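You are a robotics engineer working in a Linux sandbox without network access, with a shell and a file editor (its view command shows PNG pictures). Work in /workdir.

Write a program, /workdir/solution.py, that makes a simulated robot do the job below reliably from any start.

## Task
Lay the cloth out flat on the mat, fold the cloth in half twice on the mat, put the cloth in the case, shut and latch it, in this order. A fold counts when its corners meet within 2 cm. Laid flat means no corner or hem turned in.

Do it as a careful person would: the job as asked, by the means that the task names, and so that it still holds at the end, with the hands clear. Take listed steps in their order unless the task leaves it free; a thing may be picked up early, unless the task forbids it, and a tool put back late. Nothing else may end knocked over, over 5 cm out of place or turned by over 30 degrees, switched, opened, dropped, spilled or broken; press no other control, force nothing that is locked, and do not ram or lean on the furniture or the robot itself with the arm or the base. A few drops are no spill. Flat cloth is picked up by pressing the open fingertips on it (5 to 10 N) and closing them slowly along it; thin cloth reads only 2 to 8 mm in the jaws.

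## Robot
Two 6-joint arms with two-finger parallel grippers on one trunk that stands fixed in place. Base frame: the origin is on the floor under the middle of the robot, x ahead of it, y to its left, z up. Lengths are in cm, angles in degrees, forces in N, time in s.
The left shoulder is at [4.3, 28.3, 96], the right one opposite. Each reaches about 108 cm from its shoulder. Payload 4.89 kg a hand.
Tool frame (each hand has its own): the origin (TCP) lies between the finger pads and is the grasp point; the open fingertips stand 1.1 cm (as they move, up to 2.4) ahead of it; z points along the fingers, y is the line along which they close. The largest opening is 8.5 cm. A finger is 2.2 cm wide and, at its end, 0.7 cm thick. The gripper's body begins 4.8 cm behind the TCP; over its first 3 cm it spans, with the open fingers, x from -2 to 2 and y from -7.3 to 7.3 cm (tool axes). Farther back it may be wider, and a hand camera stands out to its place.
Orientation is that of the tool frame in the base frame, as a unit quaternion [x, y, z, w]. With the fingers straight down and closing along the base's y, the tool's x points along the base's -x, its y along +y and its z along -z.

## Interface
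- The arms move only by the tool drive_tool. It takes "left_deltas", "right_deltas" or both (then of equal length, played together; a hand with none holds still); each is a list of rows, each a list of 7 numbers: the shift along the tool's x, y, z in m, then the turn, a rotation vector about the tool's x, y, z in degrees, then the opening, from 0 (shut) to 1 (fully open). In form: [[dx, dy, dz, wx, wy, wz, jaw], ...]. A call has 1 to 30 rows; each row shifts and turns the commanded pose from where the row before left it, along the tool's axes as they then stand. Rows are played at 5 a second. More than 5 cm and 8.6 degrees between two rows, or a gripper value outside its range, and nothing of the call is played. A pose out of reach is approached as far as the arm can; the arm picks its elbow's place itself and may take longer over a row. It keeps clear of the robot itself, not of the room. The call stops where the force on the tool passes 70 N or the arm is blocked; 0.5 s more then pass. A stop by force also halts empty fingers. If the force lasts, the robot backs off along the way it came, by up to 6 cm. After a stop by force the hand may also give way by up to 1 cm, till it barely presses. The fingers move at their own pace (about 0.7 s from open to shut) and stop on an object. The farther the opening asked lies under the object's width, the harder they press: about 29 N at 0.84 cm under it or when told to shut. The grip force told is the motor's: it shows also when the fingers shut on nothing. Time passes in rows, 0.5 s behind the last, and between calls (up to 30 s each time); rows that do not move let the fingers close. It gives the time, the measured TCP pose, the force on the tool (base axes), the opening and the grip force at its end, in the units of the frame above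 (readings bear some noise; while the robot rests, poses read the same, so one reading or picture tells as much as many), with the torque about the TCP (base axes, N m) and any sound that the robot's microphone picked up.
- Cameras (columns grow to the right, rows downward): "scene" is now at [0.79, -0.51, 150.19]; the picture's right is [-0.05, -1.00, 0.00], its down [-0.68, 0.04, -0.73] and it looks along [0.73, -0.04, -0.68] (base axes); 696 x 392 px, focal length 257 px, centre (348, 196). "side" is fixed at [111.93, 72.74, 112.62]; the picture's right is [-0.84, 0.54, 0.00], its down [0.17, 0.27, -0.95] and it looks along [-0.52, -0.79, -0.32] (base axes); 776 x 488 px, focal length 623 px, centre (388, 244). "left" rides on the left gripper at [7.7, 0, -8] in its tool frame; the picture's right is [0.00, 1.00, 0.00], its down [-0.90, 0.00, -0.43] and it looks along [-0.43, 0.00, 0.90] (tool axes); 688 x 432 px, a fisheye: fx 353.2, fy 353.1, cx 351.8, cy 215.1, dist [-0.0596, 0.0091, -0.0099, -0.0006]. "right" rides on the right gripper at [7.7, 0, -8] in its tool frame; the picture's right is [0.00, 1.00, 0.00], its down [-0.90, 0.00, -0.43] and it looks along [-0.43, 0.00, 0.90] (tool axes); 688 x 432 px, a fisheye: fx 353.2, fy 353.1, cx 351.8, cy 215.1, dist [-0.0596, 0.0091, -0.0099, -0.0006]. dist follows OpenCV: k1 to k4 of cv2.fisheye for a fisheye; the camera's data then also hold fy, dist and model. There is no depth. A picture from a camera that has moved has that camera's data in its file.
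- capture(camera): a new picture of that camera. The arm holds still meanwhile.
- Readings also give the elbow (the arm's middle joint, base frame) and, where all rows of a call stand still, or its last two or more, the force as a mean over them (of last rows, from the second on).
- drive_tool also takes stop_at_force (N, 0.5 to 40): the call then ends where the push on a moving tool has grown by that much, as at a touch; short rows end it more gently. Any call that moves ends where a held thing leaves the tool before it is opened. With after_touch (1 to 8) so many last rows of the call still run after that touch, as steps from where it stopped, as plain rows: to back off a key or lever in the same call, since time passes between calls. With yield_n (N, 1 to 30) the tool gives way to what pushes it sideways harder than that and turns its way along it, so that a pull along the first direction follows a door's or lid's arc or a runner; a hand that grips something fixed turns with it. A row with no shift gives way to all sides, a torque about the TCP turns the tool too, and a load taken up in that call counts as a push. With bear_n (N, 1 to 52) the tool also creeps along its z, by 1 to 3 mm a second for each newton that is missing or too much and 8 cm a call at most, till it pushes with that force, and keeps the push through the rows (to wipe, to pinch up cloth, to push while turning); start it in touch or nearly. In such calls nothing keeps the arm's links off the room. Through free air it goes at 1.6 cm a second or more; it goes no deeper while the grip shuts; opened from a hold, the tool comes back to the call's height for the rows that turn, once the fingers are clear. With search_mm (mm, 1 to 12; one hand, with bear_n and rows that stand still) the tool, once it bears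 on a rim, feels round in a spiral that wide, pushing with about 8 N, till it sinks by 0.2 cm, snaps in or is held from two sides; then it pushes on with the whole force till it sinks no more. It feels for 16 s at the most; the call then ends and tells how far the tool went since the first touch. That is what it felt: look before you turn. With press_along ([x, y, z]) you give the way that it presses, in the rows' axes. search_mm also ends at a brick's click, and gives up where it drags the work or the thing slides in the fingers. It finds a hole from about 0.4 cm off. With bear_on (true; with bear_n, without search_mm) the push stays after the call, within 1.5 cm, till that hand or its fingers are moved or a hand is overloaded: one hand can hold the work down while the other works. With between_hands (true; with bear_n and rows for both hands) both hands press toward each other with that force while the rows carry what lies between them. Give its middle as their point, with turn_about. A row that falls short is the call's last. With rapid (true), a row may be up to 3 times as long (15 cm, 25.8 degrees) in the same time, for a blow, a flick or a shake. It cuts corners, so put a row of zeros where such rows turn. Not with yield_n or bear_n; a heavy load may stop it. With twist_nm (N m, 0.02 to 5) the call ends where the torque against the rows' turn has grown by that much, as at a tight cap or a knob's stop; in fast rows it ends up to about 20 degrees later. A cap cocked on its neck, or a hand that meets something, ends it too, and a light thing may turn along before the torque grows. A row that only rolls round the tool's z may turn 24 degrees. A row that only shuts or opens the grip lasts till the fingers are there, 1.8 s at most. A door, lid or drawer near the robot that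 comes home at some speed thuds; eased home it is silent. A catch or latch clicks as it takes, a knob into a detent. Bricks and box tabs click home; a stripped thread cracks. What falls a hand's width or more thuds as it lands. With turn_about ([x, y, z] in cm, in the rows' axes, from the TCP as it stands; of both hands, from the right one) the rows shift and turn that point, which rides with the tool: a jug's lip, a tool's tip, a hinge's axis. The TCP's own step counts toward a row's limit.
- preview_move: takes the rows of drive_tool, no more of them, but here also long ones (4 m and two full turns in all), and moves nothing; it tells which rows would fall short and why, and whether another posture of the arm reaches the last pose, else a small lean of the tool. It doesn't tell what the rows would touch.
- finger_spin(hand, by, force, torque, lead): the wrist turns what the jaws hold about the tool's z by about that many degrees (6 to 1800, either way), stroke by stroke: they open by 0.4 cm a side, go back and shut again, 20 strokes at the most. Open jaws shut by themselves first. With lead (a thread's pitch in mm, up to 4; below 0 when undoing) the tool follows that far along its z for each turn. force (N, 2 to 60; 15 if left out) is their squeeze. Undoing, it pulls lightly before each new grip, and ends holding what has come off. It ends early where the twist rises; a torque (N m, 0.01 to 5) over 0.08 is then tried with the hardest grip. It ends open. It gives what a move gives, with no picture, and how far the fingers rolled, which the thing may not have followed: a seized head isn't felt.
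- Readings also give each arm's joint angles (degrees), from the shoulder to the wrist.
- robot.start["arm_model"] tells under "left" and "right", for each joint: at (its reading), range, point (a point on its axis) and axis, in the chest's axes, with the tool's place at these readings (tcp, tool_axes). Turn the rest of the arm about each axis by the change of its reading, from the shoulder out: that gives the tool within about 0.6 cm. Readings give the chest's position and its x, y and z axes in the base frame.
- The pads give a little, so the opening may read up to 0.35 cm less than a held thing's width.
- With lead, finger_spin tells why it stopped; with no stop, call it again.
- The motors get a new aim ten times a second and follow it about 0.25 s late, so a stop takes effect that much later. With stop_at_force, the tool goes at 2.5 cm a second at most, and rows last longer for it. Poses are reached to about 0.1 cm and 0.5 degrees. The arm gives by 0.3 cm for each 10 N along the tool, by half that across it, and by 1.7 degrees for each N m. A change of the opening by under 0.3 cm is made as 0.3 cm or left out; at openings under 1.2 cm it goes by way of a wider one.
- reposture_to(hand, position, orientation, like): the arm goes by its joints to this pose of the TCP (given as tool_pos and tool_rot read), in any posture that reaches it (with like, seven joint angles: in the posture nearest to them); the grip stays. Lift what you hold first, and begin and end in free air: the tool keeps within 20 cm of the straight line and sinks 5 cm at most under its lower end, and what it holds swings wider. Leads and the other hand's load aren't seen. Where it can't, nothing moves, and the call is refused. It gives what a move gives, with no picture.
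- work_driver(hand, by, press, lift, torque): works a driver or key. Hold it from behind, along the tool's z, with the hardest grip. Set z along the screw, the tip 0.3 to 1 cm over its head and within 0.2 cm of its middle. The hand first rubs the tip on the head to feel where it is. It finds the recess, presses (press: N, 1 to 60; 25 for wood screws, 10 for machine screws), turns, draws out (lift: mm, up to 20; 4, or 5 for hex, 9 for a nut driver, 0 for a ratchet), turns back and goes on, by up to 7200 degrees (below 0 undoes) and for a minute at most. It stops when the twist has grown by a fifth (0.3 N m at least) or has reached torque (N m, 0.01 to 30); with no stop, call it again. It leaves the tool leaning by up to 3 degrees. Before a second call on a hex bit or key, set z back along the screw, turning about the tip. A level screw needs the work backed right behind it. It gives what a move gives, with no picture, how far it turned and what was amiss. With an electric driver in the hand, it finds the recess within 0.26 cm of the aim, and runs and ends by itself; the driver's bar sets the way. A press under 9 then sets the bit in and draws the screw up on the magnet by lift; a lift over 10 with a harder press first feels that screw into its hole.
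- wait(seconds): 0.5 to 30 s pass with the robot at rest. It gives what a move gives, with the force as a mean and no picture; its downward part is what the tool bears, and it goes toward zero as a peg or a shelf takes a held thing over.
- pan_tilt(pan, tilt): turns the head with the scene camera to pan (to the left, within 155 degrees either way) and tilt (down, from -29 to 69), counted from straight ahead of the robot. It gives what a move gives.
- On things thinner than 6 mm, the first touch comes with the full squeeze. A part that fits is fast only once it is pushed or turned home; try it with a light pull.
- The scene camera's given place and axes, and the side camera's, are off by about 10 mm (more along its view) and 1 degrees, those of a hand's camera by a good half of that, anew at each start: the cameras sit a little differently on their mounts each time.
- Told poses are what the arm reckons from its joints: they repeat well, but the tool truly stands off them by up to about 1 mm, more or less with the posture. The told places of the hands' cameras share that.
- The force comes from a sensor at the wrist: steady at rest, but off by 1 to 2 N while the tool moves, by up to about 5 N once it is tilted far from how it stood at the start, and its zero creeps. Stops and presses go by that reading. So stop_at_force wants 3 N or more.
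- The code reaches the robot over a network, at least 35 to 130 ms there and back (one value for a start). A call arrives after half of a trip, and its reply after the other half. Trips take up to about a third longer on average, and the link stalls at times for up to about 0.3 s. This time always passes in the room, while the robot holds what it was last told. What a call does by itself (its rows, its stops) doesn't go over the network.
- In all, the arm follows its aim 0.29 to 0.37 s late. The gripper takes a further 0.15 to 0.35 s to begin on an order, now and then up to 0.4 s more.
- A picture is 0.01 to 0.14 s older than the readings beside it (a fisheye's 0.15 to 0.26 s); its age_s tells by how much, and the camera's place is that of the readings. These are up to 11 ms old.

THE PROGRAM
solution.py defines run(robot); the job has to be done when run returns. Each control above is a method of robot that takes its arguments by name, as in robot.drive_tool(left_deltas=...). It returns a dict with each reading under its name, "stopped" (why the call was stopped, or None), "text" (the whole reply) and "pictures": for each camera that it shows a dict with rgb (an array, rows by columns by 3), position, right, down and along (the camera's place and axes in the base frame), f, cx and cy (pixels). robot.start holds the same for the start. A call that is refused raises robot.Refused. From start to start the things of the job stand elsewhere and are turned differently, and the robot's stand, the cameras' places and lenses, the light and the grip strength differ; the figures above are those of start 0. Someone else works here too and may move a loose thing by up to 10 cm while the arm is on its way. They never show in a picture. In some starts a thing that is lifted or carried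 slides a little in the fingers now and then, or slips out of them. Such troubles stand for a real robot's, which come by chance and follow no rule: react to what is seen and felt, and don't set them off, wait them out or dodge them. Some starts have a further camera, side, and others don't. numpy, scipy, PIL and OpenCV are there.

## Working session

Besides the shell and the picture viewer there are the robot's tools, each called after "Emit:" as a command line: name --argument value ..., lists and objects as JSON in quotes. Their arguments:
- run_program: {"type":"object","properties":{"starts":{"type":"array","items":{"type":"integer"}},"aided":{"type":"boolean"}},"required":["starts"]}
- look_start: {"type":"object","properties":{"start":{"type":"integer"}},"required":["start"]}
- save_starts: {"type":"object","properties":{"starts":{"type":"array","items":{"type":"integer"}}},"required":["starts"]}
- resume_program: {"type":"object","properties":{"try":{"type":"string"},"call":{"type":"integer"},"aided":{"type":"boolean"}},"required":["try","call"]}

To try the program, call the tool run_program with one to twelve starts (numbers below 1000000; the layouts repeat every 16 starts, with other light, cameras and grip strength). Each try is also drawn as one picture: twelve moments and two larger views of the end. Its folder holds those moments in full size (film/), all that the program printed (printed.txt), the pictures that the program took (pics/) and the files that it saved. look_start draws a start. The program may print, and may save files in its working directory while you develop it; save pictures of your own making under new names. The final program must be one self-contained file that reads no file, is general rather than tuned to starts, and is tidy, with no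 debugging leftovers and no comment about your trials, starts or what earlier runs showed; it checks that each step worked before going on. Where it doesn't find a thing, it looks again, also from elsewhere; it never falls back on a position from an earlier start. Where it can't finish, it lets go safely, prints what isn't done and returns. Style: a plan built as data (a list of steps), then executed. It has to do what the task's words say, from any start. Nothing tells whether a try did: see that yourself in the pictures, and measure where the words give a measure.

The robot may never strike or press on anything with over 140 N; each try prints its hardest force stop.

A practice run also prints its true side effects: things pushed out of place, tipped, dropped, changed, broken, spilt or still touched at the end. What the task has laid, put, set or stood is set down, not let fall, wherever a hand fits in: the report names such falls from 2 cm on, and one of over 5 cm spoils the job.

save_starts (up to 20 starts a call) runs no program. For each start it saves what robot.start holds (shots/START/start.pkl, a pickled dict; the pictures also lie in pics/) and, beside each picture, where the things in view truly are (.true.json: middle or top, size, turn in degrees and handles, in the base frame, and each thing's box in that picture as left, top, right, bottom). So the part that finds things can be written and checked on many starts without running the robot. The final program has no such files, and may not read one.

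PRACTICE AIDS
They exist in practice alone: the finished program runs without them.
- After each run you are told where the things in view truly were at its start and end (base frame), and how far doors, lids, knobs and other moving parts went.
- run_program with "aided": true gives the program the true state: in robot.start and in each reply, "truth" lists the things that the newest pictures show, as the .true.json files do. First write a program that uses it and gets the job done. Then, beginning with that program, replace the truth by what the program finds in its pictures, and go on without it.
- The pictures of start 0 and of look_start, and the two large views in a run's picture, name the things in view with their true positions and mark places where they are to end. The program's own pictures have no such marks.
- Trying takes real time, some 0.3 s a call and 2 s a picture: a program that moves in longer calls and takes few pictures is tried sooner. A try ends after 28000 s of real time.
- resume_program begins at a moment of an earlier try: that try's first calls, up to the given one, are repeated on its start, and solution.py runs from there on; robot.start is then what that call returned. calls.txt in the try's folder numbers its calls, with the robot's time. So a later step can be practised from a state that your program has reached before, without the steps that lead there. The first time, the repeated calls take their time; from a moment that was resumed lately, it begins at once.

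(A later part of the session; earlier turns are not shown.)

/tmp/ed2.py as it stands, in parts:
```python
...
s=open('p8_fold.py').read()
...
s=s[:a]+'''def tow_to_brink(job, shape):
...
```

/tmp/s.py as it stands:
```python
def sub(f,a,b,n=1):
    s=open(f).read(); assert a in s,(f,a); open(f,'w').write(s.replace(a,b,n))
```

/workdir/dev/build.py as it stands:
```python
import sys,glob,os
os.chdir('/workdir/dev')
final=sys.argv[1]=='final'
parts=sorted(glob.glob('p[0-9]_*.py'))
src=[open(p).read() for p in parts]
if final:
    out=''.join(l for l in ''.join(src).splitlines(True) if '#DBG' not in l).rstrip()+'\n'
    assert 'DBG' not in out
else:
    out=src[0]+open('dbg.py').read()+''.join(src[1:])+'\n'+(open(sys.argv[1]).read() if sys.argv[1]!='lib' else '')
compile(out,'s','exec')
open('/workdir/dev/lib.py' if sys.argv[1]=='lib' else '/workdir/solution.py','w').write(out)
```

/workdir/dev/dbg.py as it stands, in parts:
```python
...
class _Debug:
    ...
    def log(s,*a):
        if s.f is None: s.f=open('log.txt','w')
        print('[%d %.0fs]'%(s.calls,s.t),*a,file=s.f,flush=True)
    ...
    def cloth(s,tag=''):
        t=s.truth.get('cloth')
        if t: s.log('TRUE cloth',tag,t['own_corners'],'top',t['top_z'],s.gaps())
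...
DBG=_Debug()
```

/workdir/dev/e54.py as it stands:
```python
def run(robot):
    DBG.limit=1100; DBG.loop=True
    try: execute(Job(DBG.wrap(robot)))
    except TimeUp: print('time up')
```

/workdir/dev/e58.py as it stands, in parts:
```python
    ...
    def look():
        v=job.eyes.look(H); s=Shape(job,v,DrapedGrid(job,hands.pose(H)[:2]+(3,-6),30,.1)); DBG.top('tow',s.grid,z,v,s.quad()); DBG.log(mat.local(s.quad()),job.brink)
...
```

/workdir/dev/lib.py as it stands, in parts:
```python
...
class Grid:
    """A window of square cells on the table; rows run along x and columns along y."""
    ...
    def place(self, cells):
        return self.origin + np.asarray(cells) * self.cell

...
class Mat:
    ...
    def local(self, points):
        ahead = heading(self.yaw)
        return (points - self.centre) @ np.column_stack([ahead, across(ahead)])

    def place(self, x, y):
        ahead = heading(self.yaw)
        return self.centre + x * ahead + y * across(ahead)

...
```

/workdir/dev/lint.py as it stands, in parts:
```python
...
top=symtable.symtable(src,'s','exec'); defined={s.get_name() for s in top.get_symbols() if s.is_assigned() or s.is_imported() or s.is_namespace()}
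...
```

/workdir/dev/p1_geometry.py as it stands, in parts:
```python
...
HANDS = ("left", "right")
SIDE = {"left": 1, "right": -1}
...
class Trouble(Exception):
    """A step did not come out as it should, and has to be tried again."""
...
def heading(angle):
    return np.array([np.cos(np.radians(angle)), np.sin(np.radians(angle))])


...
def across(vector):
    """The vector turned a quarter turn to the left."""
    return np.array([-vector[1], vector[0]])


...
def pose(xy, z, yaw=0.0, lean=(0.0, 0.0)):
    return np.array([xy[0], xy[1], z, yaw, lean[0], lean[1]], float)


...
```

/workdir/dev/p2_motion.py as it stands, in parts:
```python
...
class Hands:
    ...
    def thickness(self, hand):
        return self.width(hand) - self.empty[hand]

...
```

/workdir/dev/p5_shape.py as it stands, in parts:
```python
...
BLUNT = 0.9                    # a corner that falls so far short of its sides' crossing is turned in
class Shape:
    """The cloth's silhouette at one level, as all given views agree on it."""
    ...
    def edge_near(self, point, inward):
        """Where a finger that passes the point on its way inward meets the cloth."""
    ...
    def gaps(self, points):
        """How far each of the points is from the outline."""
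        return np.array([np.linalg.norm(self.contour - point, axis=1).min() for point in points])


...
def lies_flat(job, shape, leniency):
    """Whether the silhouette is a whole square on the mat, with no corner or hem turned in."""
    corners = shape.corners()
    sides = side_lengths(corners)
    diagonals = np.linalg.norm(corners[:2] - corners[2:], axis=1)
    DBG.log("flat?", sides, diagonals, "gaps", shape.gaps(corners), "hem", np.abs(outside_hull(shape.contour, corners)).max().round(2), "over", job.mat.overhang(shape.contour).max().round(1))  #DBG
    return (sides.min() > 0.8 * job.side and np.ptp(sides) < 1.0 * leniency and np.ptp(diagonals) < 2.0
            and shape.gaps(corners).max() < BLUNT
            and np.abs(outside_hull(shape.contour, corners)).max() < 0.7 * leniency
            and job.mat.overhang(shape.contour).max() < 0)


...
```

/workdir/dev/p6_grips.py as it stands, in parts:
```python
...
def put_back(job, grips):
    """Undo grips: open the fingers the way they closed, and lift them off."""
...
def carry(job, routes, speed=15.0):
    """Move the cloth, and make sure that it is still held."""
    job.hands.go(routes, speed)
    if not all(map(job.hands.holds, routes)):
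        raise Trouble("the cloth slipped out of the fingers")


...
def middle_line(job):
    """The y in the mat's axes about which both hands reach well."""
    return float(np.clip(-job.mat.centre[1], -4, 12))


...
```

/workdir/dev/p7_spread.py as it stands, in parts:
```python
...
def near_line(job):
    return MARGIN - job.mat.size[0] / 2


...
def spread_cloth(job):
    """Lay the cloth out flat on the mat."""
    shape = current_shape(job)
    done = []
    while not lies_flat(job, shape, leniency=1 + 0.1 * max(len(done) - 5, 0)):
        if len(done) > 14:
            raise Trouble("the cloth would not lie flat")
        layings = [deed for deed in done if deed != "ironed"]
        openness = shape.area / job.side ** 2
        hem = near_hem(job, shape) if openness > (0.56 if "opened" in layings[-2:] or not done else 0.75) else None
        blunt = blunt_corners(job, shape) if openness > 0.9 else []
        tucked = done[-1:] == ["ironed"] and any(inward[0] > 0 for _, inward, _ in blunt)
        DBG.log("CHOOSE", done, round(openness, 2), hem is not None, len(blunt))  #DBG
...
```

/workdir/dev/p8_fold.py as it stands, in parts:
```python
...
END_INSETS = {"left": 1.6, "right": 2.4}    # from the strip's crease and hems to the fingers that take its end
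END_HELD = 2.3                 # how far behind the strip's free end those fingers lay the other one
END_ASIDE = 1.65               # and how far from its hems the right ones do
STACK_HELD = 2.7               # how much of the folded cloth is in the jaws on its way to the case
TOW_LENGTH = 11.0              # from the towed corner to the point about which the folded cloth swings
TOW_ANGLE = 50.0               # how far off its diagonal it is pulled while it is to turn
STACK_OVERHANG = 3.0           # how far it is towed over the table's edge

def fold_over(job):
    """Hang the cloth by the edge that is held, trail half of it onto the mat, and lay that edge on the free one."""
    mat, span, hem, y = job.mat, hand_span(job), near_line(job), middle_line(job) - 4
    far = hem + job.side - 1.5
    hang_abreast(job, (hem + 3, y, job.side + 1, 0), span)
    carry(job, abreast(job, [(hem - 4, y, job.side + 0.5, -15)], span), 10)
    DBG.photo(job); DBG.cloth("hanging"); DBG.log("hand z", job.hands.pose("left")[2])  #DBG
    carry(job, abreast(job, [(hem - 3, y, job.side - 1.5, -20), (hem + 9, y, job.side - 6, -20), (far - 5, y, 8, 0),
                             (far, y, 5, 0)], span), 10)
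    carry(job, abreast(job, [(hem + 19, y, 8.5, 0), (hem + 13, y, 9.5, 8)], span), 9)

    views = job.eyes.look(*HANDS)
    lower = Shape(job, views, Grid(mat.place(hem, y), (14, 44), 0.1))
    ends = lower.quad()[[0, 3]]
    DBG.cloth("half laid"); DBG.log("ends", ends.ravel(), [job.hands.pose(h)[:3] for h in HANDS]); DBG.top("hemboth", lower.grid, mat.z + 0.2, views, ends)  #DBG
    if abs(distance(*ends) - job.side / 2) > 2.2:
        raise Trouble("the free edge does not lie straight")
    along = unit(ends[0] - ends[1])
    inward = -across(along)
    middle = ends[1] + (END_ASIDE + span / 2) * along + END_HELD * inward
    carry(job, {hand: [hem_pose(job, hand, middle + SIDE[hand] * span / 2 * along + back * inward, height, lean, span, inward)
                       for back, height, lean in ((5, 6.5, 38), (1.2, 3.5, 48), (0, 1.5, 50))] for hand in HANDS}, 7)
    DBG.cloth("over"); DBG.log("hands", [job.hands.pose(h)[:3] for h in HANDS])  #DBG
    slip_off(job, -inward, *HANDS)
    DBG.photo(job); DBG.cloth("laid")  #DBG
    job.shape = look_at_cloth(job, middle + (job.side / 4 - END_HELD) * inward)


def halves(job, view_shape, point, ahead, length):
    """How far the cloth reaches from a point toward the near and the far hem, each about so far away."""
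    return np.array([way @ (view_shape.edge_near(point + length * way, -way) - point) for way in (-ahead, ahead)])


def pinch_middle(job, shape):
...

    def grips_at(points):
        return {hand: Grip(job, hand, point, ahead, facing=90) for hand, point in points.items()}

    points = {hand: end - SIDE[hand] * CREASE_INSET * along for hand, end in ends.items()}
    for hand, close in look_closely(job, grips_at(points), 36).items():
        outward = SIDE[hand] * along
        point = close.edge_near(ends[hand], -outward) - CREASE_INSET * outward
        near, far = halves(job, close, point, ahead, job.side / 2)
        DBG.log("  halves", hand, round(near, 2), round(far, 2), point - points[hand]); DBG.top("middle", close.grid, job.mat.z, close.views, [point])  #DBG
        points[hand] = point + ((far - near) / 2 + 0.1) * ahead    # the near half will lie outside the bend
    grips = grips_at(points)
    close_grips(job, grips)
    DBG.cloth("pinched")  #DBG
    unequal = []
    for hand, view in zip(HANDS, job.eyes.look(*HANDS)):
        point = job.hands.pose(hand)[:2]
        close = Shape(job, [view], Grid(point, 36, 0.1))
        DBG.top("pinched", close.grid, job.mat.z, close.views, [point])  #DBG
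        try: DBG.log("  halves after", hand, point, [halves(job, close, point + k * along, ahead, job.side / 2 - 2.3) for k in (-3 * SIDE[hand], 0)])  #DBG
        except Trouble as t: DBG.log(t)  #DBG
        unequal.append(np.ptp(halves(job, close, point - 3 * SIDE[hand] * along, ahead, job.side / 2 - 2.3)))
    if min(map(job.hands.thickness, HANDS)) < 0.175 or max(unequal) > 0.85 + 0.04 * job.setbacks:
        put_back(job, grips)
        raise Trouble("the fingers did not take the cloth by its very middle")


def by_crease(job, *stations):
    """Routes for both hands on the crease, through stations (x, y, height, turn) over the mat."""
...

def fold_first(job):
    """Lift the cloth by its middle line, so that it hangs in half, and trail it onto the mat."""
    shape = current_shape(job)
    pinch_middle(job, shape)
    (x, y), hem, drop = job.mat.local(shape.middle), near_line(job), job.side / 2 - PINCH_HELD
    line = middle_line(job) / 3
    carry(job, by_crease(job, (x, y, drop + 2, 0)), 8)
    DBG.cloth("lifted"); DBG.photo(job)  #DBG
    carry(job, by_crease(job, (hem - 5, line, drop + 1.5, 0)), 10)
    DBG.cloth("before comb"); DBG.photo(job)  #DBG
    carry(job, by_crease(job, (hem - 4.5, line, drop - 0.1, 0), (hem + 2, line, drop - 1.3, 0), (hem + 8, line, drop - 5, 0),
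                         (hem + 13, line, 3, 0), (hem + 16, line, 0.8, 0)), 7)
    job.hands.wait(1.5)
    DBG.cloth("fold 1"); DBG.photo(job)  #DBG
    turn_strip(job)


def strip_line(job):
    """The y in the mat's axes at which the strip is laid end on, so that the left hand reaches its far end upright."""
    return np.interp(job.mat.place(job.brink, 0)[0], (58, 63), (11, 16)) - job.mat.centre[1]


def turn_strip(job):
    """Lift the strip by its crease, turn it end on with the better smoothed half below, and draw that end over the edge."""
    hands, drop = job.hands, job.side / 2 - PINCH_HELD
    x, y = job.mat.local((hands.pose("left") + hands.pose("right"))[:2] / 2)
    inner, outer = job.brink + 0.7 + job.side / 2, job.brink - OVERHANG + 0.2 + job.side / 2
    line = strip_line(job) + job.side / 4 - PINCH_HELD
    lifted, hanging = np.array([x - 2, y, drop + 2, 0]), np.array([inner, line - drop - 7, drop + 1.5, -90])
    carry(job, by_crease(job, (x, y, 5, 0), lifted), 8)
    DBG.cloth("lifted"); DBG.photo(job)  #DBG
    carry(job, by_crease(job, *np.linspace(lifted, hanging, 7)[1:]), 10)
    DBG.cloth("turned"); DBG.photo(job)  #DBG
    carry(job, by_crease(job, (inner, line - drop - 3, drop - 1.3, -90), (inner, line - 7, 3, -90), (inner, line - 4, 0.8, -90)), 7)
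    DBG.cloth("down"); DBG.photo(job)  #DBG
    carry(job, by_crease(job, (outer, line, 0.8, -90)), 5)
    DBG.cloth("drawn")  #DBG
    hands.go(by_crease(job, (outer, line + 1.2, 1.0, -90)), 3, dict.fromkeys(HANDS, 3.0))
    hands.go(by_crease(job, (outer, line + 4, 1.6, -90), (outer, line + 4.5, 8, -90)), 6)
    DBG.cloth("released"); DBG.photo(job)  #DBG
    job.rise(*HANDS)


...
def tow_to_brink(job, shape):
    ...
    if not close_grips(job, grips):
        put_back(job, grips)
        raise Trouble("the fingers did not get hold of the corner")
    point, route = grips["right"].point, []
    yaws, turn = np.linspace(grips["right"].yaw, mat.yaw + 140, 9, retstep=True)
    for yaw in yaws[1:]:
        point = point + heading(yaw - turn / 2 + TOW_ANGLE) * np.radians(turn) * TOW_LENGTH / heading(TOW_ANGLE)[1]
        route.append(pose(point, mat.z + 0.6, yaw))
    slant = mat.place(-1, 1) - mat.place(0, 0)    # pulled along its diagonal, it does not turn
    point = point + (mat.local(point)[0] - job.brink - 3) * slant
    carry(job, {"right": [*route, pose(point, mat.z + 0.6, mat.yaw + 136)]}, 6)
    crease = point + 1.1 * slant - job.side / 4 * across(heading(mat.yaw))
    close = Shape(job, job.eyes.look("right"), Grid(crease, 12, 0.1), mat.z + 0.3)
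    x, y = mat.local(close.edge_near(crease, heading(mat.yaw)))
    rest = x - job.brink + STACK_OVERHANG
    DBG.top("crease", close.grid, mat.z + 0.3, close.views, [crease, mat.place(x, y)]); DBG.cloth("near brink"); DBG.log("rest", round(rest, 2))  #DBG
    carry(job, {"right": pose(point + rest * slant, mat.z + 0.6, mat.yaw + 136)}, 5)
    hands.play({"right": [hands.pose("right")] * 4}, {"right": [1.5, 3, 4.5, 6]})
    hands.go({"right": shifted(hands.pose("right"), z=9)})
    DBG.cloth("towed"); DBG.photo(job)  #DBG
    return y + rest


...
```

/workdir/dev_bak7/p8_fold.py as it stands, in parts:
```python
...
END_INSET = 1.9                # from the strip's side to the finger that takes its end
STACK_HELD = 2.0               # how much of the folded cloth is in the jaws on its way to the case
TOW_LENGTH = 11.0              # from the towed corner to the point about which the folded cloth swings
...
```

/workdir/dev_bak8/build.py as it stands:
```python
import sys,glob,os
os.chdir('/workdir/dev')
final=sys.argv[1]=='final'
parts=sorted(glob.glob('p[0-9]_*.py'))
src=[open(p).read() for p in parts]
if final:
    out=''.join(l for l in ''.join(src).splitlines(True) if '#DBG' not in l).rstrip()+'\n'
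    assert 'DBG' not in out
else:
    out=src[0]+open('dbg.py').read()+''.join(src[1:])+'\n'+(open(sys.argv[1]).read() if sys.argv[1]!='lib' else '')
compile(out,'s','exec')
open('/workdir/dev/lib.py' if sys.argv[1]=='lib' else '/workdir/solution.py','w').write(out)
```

View /tmp/m.png

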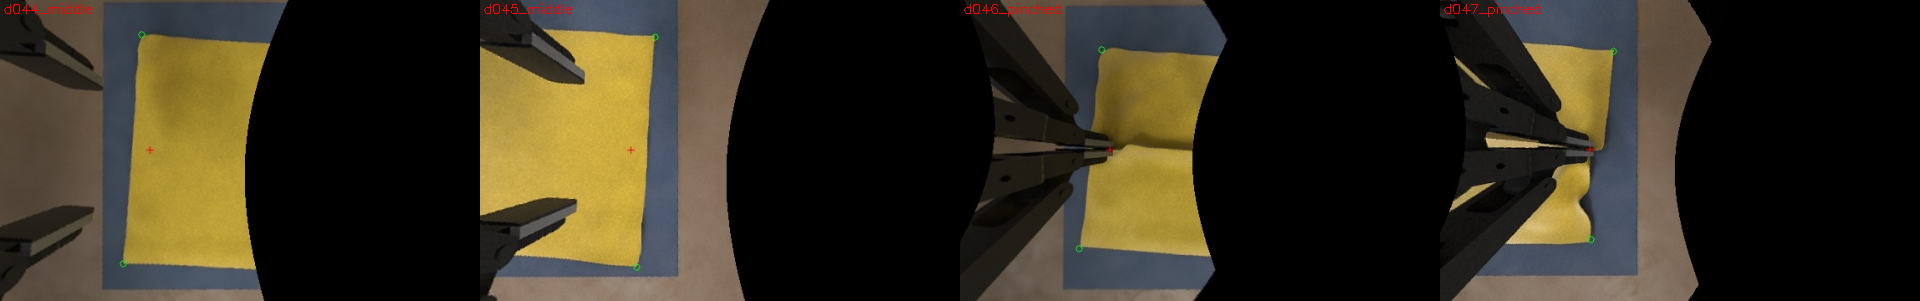

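```bash
cd /workdir/dev; cat > /tmp/ed.py <<'EOF'
exec(open('/tmp/s.py').read())
f='p8_fold.py'
sub(f,'END_HELD = 2.3 ','END_HELD = 2.4 ')
sub(f,'END_ASIDE = 1.65 ','END_ASIDE = 1.4  ')
sub(f,'STACK_HELD = 2.7 ','STACK_HELD = 2.0 ')
sub(f,'STACK_OVERHANG = 3.0 ','STACK_OVERHANG = 2.1 ')
sub(f,'near_line(job), middle_line(job) - 4','near_line(job), min(middle_line(job) - 4, 6)')
sub(f,'(1.2, 3.5, 48), (0, 1.5, 50))','(1.2, 3.6, 48), (0, 1.9, 50))')
# pinch check
sub(f,'''    unequal = []
    for hand, view in zip(HANDS, job.eyes.look(*HANDS)):
        point = job.hands.pose(hand)[:2]
        close = Shape(job, [view], Grid(point, 36, 0.1))
        DBG.top("pinched", close.grid, job.mat.z, close.views, [point])  #DBG
        try: DBG.log("  halves after", hand, point, [halves(job, close, point + k * along, ahead, job.side / 2 - 2.3) for k in (-3 * SIDE[hand], 0)])  #DBG
        except Trouble as t: DBG.log(t)  #DBG
        unequal.append(np.ptp(halves(job, close, point - 3 * SIDE[hand] * along, ahead, job.side / 2 - 2.3)))
    if min(map(job.hands.thickness, HANDS)) < 0.175 or max(unequal) > 0.85 + 0.04 * job.setbacks:
        put_back(job, grips)
        raise Trouble("the fingers did not take the cloth by its very middle")
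''','''    try:
        for hand, view in zip(HANDS, job.eyes.look(*HANDS)):
            point = job.hands.pose(hand)[:2]
            close = Shape(job, [view], Grid(point, 36, 0.1))
            DBG.top("pinched", close.grid, job.mat.z, close.views, [point])  #DBG
            lengths = halves(close, point - 3 * SIDE[hand] * along, ahead, job.side / 2 - 2.3)
            DBG.log("  halves after", hand, point, lengths)  #DBG
            if job.hands.thickness(hand) < 0.175 or np.ptp(lengths) > 0.85 + 0.04 * job.setbacks:
                raise Trouble("the fingers did not take the cloth by its very middle")
    except Trouble:
        put_back(job, grips)
        raise
''')
sub(f,'def halves(job, view_shape, point','def halves(shape, point')
sub(f,'way @ (view_shape.edge_near','way @ (shape.edge_near')
sub(f,'halves(job, close, point, ahead, job.side / 2)','halves(close, point, ahead, job.side / 2)')
# comb in turn_strip
sub(f,'np.array([inner, line - drop - 7, drop + 1.5, -90])','np.array([inner, line - drop - 13, drop + 1.5, -90])')
sub(f,'''    carry(job, by_crease(job, (inner, line - drop - 3, drop - 1.3, -90), (inner, line - 7, 3, -90), (inner, line - 4, 0.8, -90)), 7)
''','''    carry(job, by_crease(job, *((inner, line - 4 - short, height, -90) for short, height in trailing(drop))), 7)
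''')
sub(f,'''    carry(job, by_crease(job, (hem - 4.5, line, drop - 0.1, 0), (hem + 2, line, drop - 1.3, 0), (hem + 8, line, drop - 5, 0),
                         (hem + 13, line, 3, 0), (hem + 16, line, 0.8, 0)), 7)
''','''    carry(job, by_crease(job, *((hem + 16 - short, line, height, 0) for short, height in trailing(drop))), 7)
''')
sub(f,'''def fold_first(job):''','''def trailing(drop):
    """Distances to go and heights of a crease whose hems first graze the table, which combs them out."""
    return (20.5, drop - 0.1), (14, drop - 1.3), (8, drop - 5), (3, 3), (0, 0.8)


def fold_first(job):''')
sub(f,'np.array([inner, line - drop - 13, drop + 1.5, -90])','np.array([inner, line - 25, drop + 1.5, -90])')
# tow
sub(f,'''    slant = mat.place(-1, 1) - mat.place(0, 0)    # pulled along its diagonal, it does not turn
    point = point + (mat.local(point)[0] - job.brink - 3) * slant
    carry(job, {"right": [*route, pose(point, mat.z + 0.6, mat.yaw + 136)]}, 6)
    crease = point + 1.1 * slant - job.side / 4 * across(heading(mat.yaw))
    close = Shape(job, job.eyes.look("right"), Grid(crease, 12, 0.1), mat.z + 0.3)
    x, y = mat.local(close.edge_near(crease, heading(mat.yaw)))
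    rest = x - job.brink + STACK_OVERHANG
    DBG.top("crease", close.grid, mat.z + 0.3, close.views, [crease, mat.place(x, y)]); DBG.cloth("near brink"); DBG.log("rest", round(rest, 2))  #DBG
    carry(job, {"right": pose(point + rest * slant, mat.z + 0.6, mat.yaw + 136)}, 5)
''','''    slant = mat.place(-1, 0.7) - mat.place(0, 0)    # pulled this way, it hardly turns
    point = point + (mat.local(point)[0] - job.brink - 3) * slant
    carry(job, {"right": [*route, pose(point, mat.z + 0.6, mat.yaw + 136)]}, 6)
    for overhang in (STACK_OVERHANG / 2, STACK_OVERHANG):
        crease = mat.place(*(mat.local(point) + (-1.1, 1.1 - job.side / 4)))
        close = Shape(job, job.eyes.look("right"), Grid(crease, 12, 0.1), mat.z + 0.3)
        x, y = mat.local(close.edge_near(crease, heading(mat.yaw)))
        point = point + (x - job.brink + overhang) * slant
        DBG.top("crease", close.grid, mat.z + 0.3, close.views, [crease, mat.place(x, y)]); DBG.cloth("near brink"); DBG.log("crease at", round(job.brink - x, 2))  #DBG
        carry(job, {"right": pose(point, mat.z + 0.6, mat.yaw + 136)}, 4)
''')
sub(f,'    return y + rest\n','    return y + 1\n')
f='p5_shape.py'
sub(f,'shape.gaps(corners).max() < BLUNT\n','shape.gaps(corners).max() < BLUNT * min(leniency, 1.3)\n')
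f='p7_spread.py'
sub(f,'max(len(done) - 5, 0)','max(len(done) - 4, 0)')
EOF
python3 /tmp/ed.py; grep -n "grip_overhang" p*.py; python3 build.py e54.py; python3 lint.py 2>&1 | tail -5; cat /tmp/an16.py
```

```text
p6_grips.py:152:def grip_overhang(job, places, least=0.1, height=0.1):
p6_grips.py:182:            if grip_overhang(job, places):
p8_fold.py:149:    if not any(grip_overhang(job, places, 0.175) for _ in range(2)):
p8_fold.py:202:    if not any(grip_overhang(job, places, height=0.5) for _ in range(2)):
unused local wall in carrying_route
unused local front in carrying_route
unused local flip in carrying_route
unused globals {'pick'}
long lines 
import sys,re,glob,ast,numpy as np
for n in sys.argv[1].split(','):
  for d in sorted(glob.glob(f'runs/{n}_start*')):
    try: L=open(d+'/log.txt').read().split('\n')
    except: continue
    on=False
    for l in L:
        if 'STEP' in l: on='put the cloth in' in l; st={}
        if not on: continue
        m=re.search(r'TRUE cloth (.*?) (\[\[.*?\]\]) top ([\d.]+)',l)
        if m: st[m.group(1)]=(np.array(ast.literal_eval(m.group(2))),float(m.group(3)))
        if ' places ' in l: st['pl']=l.split('places')[1].split('brink')[0]
        if 'FACE' in l: st['F']=prev.split('| r')[1][:70]
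        if 'drive' in l: prev=l
        if m and m.group(1)=='stowed' and 'face' in st:
            g=lambda c:max(np.linalg.norm(a-b) for a in c for b in c)
            print(d[5:],st['pl'],'top',st['at brink'][1],st['brushed'][1],'dx',np.round(st['face'][0][:,0]-st['at brink'][0][:,0],1),'hz',st['hanging'][0][:,2],'gap %.1f>%.1f'%(g(st['at brink'][0]),g(st['stowed'][0])),st['F'])
```

```bash
cd /workdir/dev; cat > /tmp/ed.py <<'EOF'
exec(open('/tmp/s.py').read())
f='p8_fold.py'
sub(f,'STACK_HELD = 2.0 ','STACK_HELD = 1.8 ')
sub(f,'STACK_OVERHANG = 2.1 ','STACK_OVERHANG = 2.0 ')
sub(f,'def trailing(drop):','def trailing(drop, length):')
sub(f,'    return (20.5, drop - 0.1), (14, drop - 1.3), (8, drop - 5), (3, 3), (0, 0.8)','    return zip(length * np.array([1, 0.68, 0.4, 0.14, 0]), (drop - 0.1, drop - 1.3, drop - 5, 3, 0.8))')
sub(f,'height, 0) for short, height in trailing(drop))','height, 0) for short, height in trailing(drop, 20.5))')
sub(f,'height, -90) for short, height in trailing(drop))','height, -90) for short, height in trailing(drop, 17.5))')
sub(f,'line - 25, drop','line - 22, drop')
sub(f,'(58, 63), (11, 16))','(58, 63), (14, 19))')
EOF
python3 /tmp/ed.py; python3 build.py e54.py; python3 lint.py 2>&1 | tail -3; rm -f /tmp/lock*
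```

```text
unused local flip in carrying_route
unused globals {'pick'}
long lines 
```

Emit:
run_program --starts '[96,97,98,99,100,101,103,104,106,107,108,111]' --aided true

```text
start 96: the program ran to its end; ended at 1101 s after 563 calls; force stops 0; side effects: lc cloth is still touched; picture: runs/103_start96/film.png
truly, at the start (base frame, cm): cloth middle [77.1, 34.0, 75.6], its own corners [[87.3, 34.7, 74.1], [80.0, 28.3, 74.1], [67.6, 35.0, 74.1], [73.2, 43.3, 74.1]], 30% lying open; mat top [81.0, 0.0, 74.2], turned -90.0 degrees; case top [83.3, -41.7, 74.4], turned 172.0 degrees; case latch middle [84.8, -30.5, 78.4], turned to 75.0 degrees (shut 0.0, open 75.0); case lid middle [81.6, -54.8, 88.7], turned to 112.0 degrees (shut 0.0, open 112.0); case middle [83.4, -41.3, 76.9], turned 172.0 degrees
truly, at the end (base frame, cm): cloth middle [77.9, -2.4, 78.5], its own corners [[73.8, 3.4, 74.5], [70.2, -2.0, 74.3], [79.6, -5.7, 74.3], [83.6, 3.7, 80.9]], 23% lying open; mat top [81.0, 0.0, 74.2], turned -90.0 degrees; case top [75.5, -44.6, 74.4], turned -179.0 degrees; case latch middle [75.4, -33.3, 78.4], turned to 75.0 degrees (shut 0.0, open 75.0)
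truly, parts that move: case latch turns from 0 (shut) to 75 (open) degrees: 75 at the start, 75 to 75 on the way, 75 at the end; case lid turns from 0 (shut) to 112 (open) degrees: 112 at the start, 112 to 112 on the way, 112 at the end
Setback in 'put the cloth in the case': the cloth has come unfolded in the case.
time up

start 97: the program ran to its end; ended at 1101 s after 548 calls; force stops 0; side effects: none; picture: runs/103_start97/film.png
truly, at the start (base frame, cm): cloth middle [73.9, 31.2, 75.7], its own corners [[82.5, 33.7, 74.1], [77.1, 25.7, 74.1], [64.4, 30.8, 74.1], [77.0, 33.0, 77.4]], 25% lying open; mat top [81.0, 0.0, 74.2], turned -90.0 degrees; case top [75.8, -33.0, 74.4], turned 7.0 degrees; case lid middle [74.2, -19.9, 88.7], turned to 112.0 degrees (shut 0.0, open 112.0); case middle [75.9, -33.4, 76.9], turned 7.0 degrees; case latch middle [77.2, -44.2, 78.4], turned to 75.0 degrees (shut 0.0, open 75.0)
truly, at the end (base frame, cm): cloth middle [69.6, 13.7, 74.2], its own corners [[56.5, 8.0, 72.0], [56.4, 7.5, 73.4], [83.4, 7.2, 74.8], [83.2, 7.1, 74.8]], 50% lying open; mat top [81.0, 0.0, 74.2], turned -90.0 degrees; case top [75.9, -44.8, 74.4], turned -179.0 degrees
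truly, parts that move: case lid turns from 0 (shut) to 112 (open) degrees: 112 at the start, 112 to 112 on the way, 112 at the end; case latch turns from 0 (shut) to 75 (open) degrees: 75 at the start, 75 to 75 on the way, 75 at the end
Setback in 'fold the cloth once': the fingers did not take the cloth by its very middle.
time up

start 98: the program ran to its end; ended at 1102 s after 535 calls; force stops 0; side effects: lc cloth is still touched; picture: runs/103_start98/film.png
truly, at the start (base frame, cm): cloth middle [73.5, 21.9, 75.6], its own corners [[80.3, 26.1, 74.1], [75.7, 18.3, 74.1], [64.1, 17.6, 74.1], [77.9, 20.1, 75.5]], 25% lying open; mat top [81.0, -10.0, 74.2], turned -90.0 degrees; case lid middle [72.5, -26.1, 88.9], turned to 112.0 degrees (shut 0.0, open 112.0); case middle [85.2, -30.9, 77.1], turned 68.0 degrees; case latch middle [95.3, -34.9, 78.5], turned to 75.0 degrees (shut 0.0, open 75.0)
truly, at the end (base frame, cm): cloth middle [69.5, -0.1, 74.1], its own corners [[83.4, -13.8, 74.5], [56.4, -13.6, 72.8], [55.7, 13.7, 74.3], [83.1, 13.4, 74.1]], 100% lying open; mat top [81.0, -10.0, 74.2], turned -90.0 degrees; case top [75.9, -54.9, 74.4], turned -180.0 degrees; case latch middle [75.9, -43.6, 78.4], turned to 75.0 degrees (shut 0.0, open 75.0)
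truly, parts that move: case lid turns from 0 (shut) to 112 (open) degrees: 112 at the start, 112 to 112 on the way, 112 at the end; case latch turns from 0 (shut) to 75 (open) degrees: 75 at the start, 75 to 75 on the way, 75 at the end
time up

start 99: the program ran to its end; ended at 1100 s after 549 calls; force stops 0; side effects: none; picture: runs/103_start99/film.png
truly, at the start (base frame, cm): cloth middle [74.4, 31.6, 76.1], its own corners [[80.6, 36.8, 74.7], [79.5, 27.3, 74.1], [65.2, 19.8, 74.1], [75.7, 40.2, 74.1]], 32% lying open; mat top [81.0, 0.0, 74.2], turned -90.0 degrees; case top [85.6, -29.1, 74.5], turned 127.0 degrees; case lid middle [74.8, -37.1, 88.6], turned to 112.0 degrees (shut 0.0, open 112.0); case middle [85.9, -28.9, 77.0], turned 127.0 degrees; case latch middle [94.6, -22.4, 78.6], turned to 75.0 degrees (shut 0.0, open 75.0)
truly, at the end (base frame, cm): cloth middle [79.9, -0.5, 74.3], its own corners [[65.4, 12.6, 74.3], [68.8, -12.8, 76.1], [94.5, -13.5, 74.3], [92.0, 12.5, 75.3]], 98% lying open; mat top [81.0, 0.0, 74.2], turned -90.0 degrees; case top [75.6, -45.0, 74.4], turned 180.0 degrees; case latch middle [75.7, -33.7, 78.4], turned to 75.0 degrees (shut 0.0, open 75.0); case middle [75.6, -44.6, 76.9], turned 180.0 degrees
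truly, parts that move: case lid turns from 0 (shut) to 112 (open) degrees: 112 at the start, 112 to 112 on the way, 112 at the end; case latch turns from 0 (shut) to 75 (open) degrees: 75 at the start, 75 to 75 on the way, 75 at the end
time up

start 100: the program ran to its end; ended at 1101 s after 546 calls; force stops 0; side effects: none; picture: runs/103_start100/film.png
truly, at the start (base frame, cm): cloth middle [83.0, 31.4, 76.2], its own corners [[91.4, 34.3, 74.1], [85.6, 25.7, 74.1], [73.8, 33.6, 74.1], [87.7, 32.7, 74.2]], 25% lying open; mat top [81.0, 0.0, 74.2], turned -90.0 degrees; case top [87.0, -20.8, 74.6], turned 162.0 degrees; case lid middle [82.9, -33.5, 88.6], turned to 112.0 degrees (shut 0.0, open 112.0); case middle [87.1, -20.4, 77.1], turned 162.0 degrees; case latch middle [90.6, -10.1, 78.7], turned to 75.0 degrees (shut 0.0, open 75.0)
truly, at the end (base frame, cm): cloth middle [69.7, -0.1, 74.2], its own corners [[56.2, 13.5, 72.4], [56.2, -13.6, 73.3], [83.3, -13.8, 75.6], [81.9, 13.2, 75.4]], 98% lying open; mat top [81.0, 0.0, 74.2], turned -90.0 degrees; case top [76.0, -43.2, 74.4], turned -180.0 degrees; case latch middle [75.9, -31.9, 78.4], turned to 75.0 degrees (shut 0.0, open 75.0); case middle [76.0, -42.8, 76.9], turned -180.0 degrees
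truly, parts that move: case lid turns from 0 (shut) to 112 (open) degrees: 112 at the start, 112 to 112 on the way, 112 at the end; case latch turns from 0 (shut) to 75 (open) degrees: 75 at the start, 75 to 75 on the way, 75 at the end
time up

start 101: the program ran to its end; ended at 1103 s after 517 calls; force stops 0; side effects: none; picture: runs/103_start101/film.png
truly, at the start (base frame, cm): cloth middle [83.2, 34.0, 75.6], its own corners [[90.8, 39.0, 74.1], [88.7, 31.2, 74.1], [74.1, 25.0, 74.1], [86.0, 38.8, 79.0]], 30% lying open; mat top [86.0, 0.0, 74.2], turned -90.0 degrees; case top [76.9, -27.3, 74.5], turned 7.0 degrees; case lid middle [75.2, -14.4, 88.9], turned to 112.0 degrees (shut 0.0, open 112.0); case middle [77.0, -27.8, 77.0], turned 7.0 degrees; case latch middle [78.4, -38.6, 78.4], turned to 75.0 degrees (shut 0.0, open 75.0)
truly, at the end (base frame, cm): cloth middle [74.7, 18.8, 74.2], its own corners [[88.9, 12.6, 74.3], [88.4, 12.5, 74.7], [62.1, 12.3, 72.3], [63.4, 13.2, 72.5]], 51% lying open; mat top [86.0, 0.0, 74.2], turned -90.0 degrees; case top [81.2, -44.9, 74.4], turned -180.0 degrees
truly, parts that move: case lid turns from 0 (shut) to 112 (open) degrees: 112 at the start, 112 to 112 on the way, 112 at the end; case latch turns from 0 (shut) to 75 (open) degrees: 75 at the start, 75 to 75 on the way, 75 at the end
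Setback in 'fold the cloth again': the corners do not meet on the mat.
time up

start 103: the program ran to its end; ended at 1101 s after 510 calls; force stops 0; side effects: lc cloth is still touched; picture: runs/103_start103/film.png
truly, at the start (base frame, cm): cloth middle [82.1, 11.6, 75.6], its own corners [[91.9, 13.5, 74.1], [85.8, 6.4, 74.1], [71.3, 10.8, 74.1], [83.2, 19.0, 76.7]], 27% lying open; mat top [81.0, -20.0, 74.2], turned -90.0 degrees; case top [74.4, -42.7, 74.5], turned -4.0 degrees; case lid middle [75.3, -29.7, 89.0], turned to 112.0 degrees (shut 0.0, open 112.0); case middle [74.4, -43.2, 77.0], turned -4.0 degrees; case latch middle [73.7, -54.0, 78.4], turned to 75.0 degrees (shut 0.0, open 75.0)
truly, at the end (base frame, cm): cloth middle [74.6, -19.0, 98.5], its own corners [[79.8, -10.8, 82.5], [74.4, -30.9, 91.8], [74.0, -20.3, 110.9], [71.4, -24.3, 96.5]], 13% lying open; mat top [81.0, -20.0, 74.2], turned -90.0 degrees; case top [75.9, -65.2, 74.4], turned -179.0 degrees; case latch middle [75.8, -53.9, 78.4], turned to 75.0 degrees (shut 0.0, open 75.0)
truly, parts that move: case lid turns from 0 (shut) to 112 (open) degrees: 112 at the start, 112 to 112 on the way, 112 at the end; case latch turns from 0 (shut) to 75 (open) degrees: 75 at the start, 75 to 75 on the way, 75 at the end
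Setback in 'lay the cloth out flat': the fingers did not get hold of the cloth.
time up

start 104: the program ran to its end; ended at 1107 s after 494 calls; force stops 0; side effects: lc cloth is still touched; picture: runs/103_start104/film.png
truly, at the start (base frame, cm): cloth middle [77.4, 27.5, 76.2], its own corners [[83.9, 32.8, 74.1], [81.8, 24.0, 74.1], [68.4, 17.9, 75.0], [79.1, 25.1, 77.7]], 27% lying open; mat top [81.0, -5.0, 74.2], turned -90.0 degrees; case top [80.8, -37.5, 74.4], turned 84.0 degrees; case lid middle [67.7, -36.2, 88.7], turned to 112.0 degrees (shut 0.0, open 112.0); case middle [81.2, -37.5, 76.9], turned 84.0 degrees; case latch middle [92.1, -38.6, 78.4], turned to 75.0 degrees (shut 0.0, open 75.0)
truly, at the end (base frame, cm): cloth middle [75.6, 22.6, 75.0], its own corners [[72.9, 27.2, 75.1], [78.9, 15.9, 74.6], [75.5, 6.6, 74.3], [73.7, 20.6, 75.7]], 33% lying open; mat top [81.0, -5.0, 74.2], turned -90.0 degrees; case top [75.8, -49.5, 74.4], turned 179.0 degrees; case lid middle [75.5, -62.7, 88.7], turned to 112.0 degrees (shut 0.0, open 112.0); case latch middle [76.0, -38.2, 78.4], turned to 75.0 degrees (shut 0.0, open 75.0); case middle [75.8, -49.1, 76.9], turned 179.0 degrees
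truly, parts that move: case lid turns from 0 (shut) to 112 (open) degrees: 112 at the start, 112 to 112 on the way, 112 at the end; case latch turns from 0 (shut) to 75 (open) degrees: 75 at the start, 75 to 75 on the way, 75 at the end
Setback in 'fold the cloth again': the free edge does not lie straight.
time up

start 106: the program ran to its end; ended at 1104 s after 540 calls; force stops 0; side effects: lc cloth is still touched; picture: runs/103_start106/film.png
truly, at the start (base frame, cm): cloth middle [83.7, 31.1, 75.6], its own corners [[92.5, 33.9, 74.1], [86.7, 26.6, 74.1], [75.5, 31.5, 74.1], [88.8, 34.6, 78.2]], 25% lying open; mat top [86.0, -5.0, 74.2], turned -90.0 degrees; case top [84.8, -29.1, 74.5], turned -41.0 degrees; case latch middle [77.4, -37.7, 78.4], turned to 75.0 degrees (shut 0.0, open 75.0); case lid middle [93.4, -19.3, 88.9], turned to 112.0 degrees (shut 0.0, open 112.0); case middle [84.5, -29.5, 77.0], turned -41.0 degrees
truly, at the end (base frame, cm): cloth middle [79.3, -5.9, 74.8], its own corners [[73.9, -12.6, 77.5], [74.1, -12.4, 77.4], [73.3, -12.5, 74.6], [74.0, -12.0, 74.5]], 26% lying open; mat top [86.0, -5.0, 74.2], turned -90.0 degrees; case latch middle [81.0, -38.6, 78.4], turned to 75.0 degrees (shut 0.0, open 75.0); case middle [81.0, -49.4, 76.9], turned -180.0 degrees
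truly, parts that move: case latch turns from 0 (shut) to 75 (open) degrees: 75 at the start, 75 to 75 on the way, 75 at the end; case lid turns from 0 (shut) to 112 (open) degrees: 112 at the start, 112 to 112 on the way, 112 at the end
time up

start 107: the program ran to its end; ended at 1101 s after 551 calls; force stops 0; side effects: lc cloth is still touched; picture: runs/103_start107/film.png
truly, at the start (base frame, cm): cloth middle [75.0, 27.9, 76.1], its own corners [[82.7, 29.2, 74.1], [76.8, 21.7, 74.1], [63.8, 25.1, 74.1], [79.9, 31.3, 76.6]], 25% lying open; mat top [81.0, -10.0, 74.2], turned -90.0 degrees; case top [81.8, -32.0, 74.5], turned -122.0 degrees; case latch middle [72.2, -26.1, 78.6], turned to 75.0 degrees (shut 0.0, open 75.0); case middle [81.4, -31.8, 77.0], turned -122.0 degrees; case lid middle [93.0, -39.1, 88.7], turned to 112.0 degrees (shut 0.0, open 112.0)
truly, at the end (base frame, cm): cloth middle [61.1, 3.7, 93.3], its own corners [[56.3, 15.4, 90.0], [59.0, 9.2, 88.5], [60.9, -12.8, 97.0], [62.8, -1.4, 80.3]], 17% lying open; mat top [81.0, -10.0, 74.2], turned -90.0 degrees; case top [76.0, -54.9, 74.4], turned 180.0 degrees; case latch middle [76.0, -43.6, 78.4], turned to 75.0 degrees (shut 0.0, open 75.0)
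truly, parts that move: case latch turns from 0 (shut) to 75 (open) degrees: 75 at the start, 75 to 75 on the way, 75 at the end; case lid turns from 0 (shut) to 112 (open) degrees: 112 at the start, 112 to 112 on the way, 112 at the end
time up

start 108: the program ran to its end; ended at 1102 s after 532 calls; force stops 0; side effects: none; picture: runs/103_start108/film.png
truly, at the start (base frame, cm): cloth middle [78.6, 44.6, 75.5], its own corners [[86.8, 51.6, 74.1], [85.9, 42.9, 74.1], [70.4, 36.5, 74.1], [73.7, 42.1, 76.8]], 34% lying open; mat top [81.0, 10.0, 74.2], turned -90.0 degrees; case top [74.2, -32.3, 74.4], turned 1.0 degrees; case lid middle [74.1, -19.1, 88.7], turned to 112.0 degrees (shut 0.0, open 112.0); case middle [74.2, -32.7, 76.9], turned 1.0 degrees; case latch middle [74.3, -43.6, 78.4], turned to 75.0 degrees (shut 0.0, open 75.0)
truly, at the end (base frame, cm): cloth middle [81.9, 4.5, 75.4], its own corners [[73.4, -1.4, 74.3], [78.4, -1.6, 74.3], [89.4, -0.1, 74.3], [87.7, 0.3, 75.0]], 28% lying open; mat top [81.0, 10.0, 74.2], turned -90.0 degrees; case top [76.0, -35.0, 74.4], turned -179.0 degrees; case lid middle [76.2, -48.2, 88.7], turned to 112.0 degrees (shut 0.0, open 112.0)
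truly, parts that move: case lid turns from 0 (shut) to 112 (open) degrees: 112 at the start, 112 to 112 on the way, 112 at the end; case latch turns from 0 (shut) to 75 (open) degrees: 75 at the start, 75 to 75 on the way, 75 at the end
Setback in 'fold the cloth again': the free edge does not lie straight.
time up

start 111: the program ran to its end; ended at 1101 s after 520 calls; force stops 0; side effects: none; picture: runs/103_start111/film.png
truly, at the start (base frame, cm): cloth middle [77.6, 24.7, 75.8], its own corners [[86.8, 28.7, 75.1], [82.0, 20.3, 74.1], [68.1, 23.5, 74.1], [77.4, 31.8, 77.8]], 26% lying open; mat top [81.0, -10.0, 74.2], turned -90.0 degrees; case top [80.7, -30.2, 74.6], turned 136.0 degrees; case lid middle [71.5, -39.8, 88.7], turned to 112.0 degrees (shut 0.0, open 112.0); case middle [81.0, -29.9, 77.1], turned 136.0 degrees; case latch middle [88.6, -22.2, 78.6], turned to 75.0 degrees (shut 0.0, open 75.0)
truly, at the end (base frame, cm): cloth middle [78.8, 0.1, 74.3], its own corners [[91.8, 14.7, 74.1], [91.9, -11.5, 75.4], [65.8, -14.1, 74.3], [66.4, 11.5, 74.1]], 100% lying open; mat top [81.0, -10.0, 74.2], turned -90.0 degrees; case top [75.9, -55.0, 74.4], turned -180.0 degrees; case lid middle [75.9, -68.2, 88.7], turned to 112.0 degrees (shut 0.0, open 112.0); case latch middle [75.9, -43.7, 78.4], turned to 75.0 degrees (shut 0.0, open 75.0)
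truly, parts that move: case lid turns from 0 (shut) to 112 (open) degrees: 112 at the start, 112 to 112 on the way, 112 at the end; case latch turns from 0 (shut) to 75 (open) degrees: 75 at the start, 75 to 75 on the way, 75 at the end
time up
```

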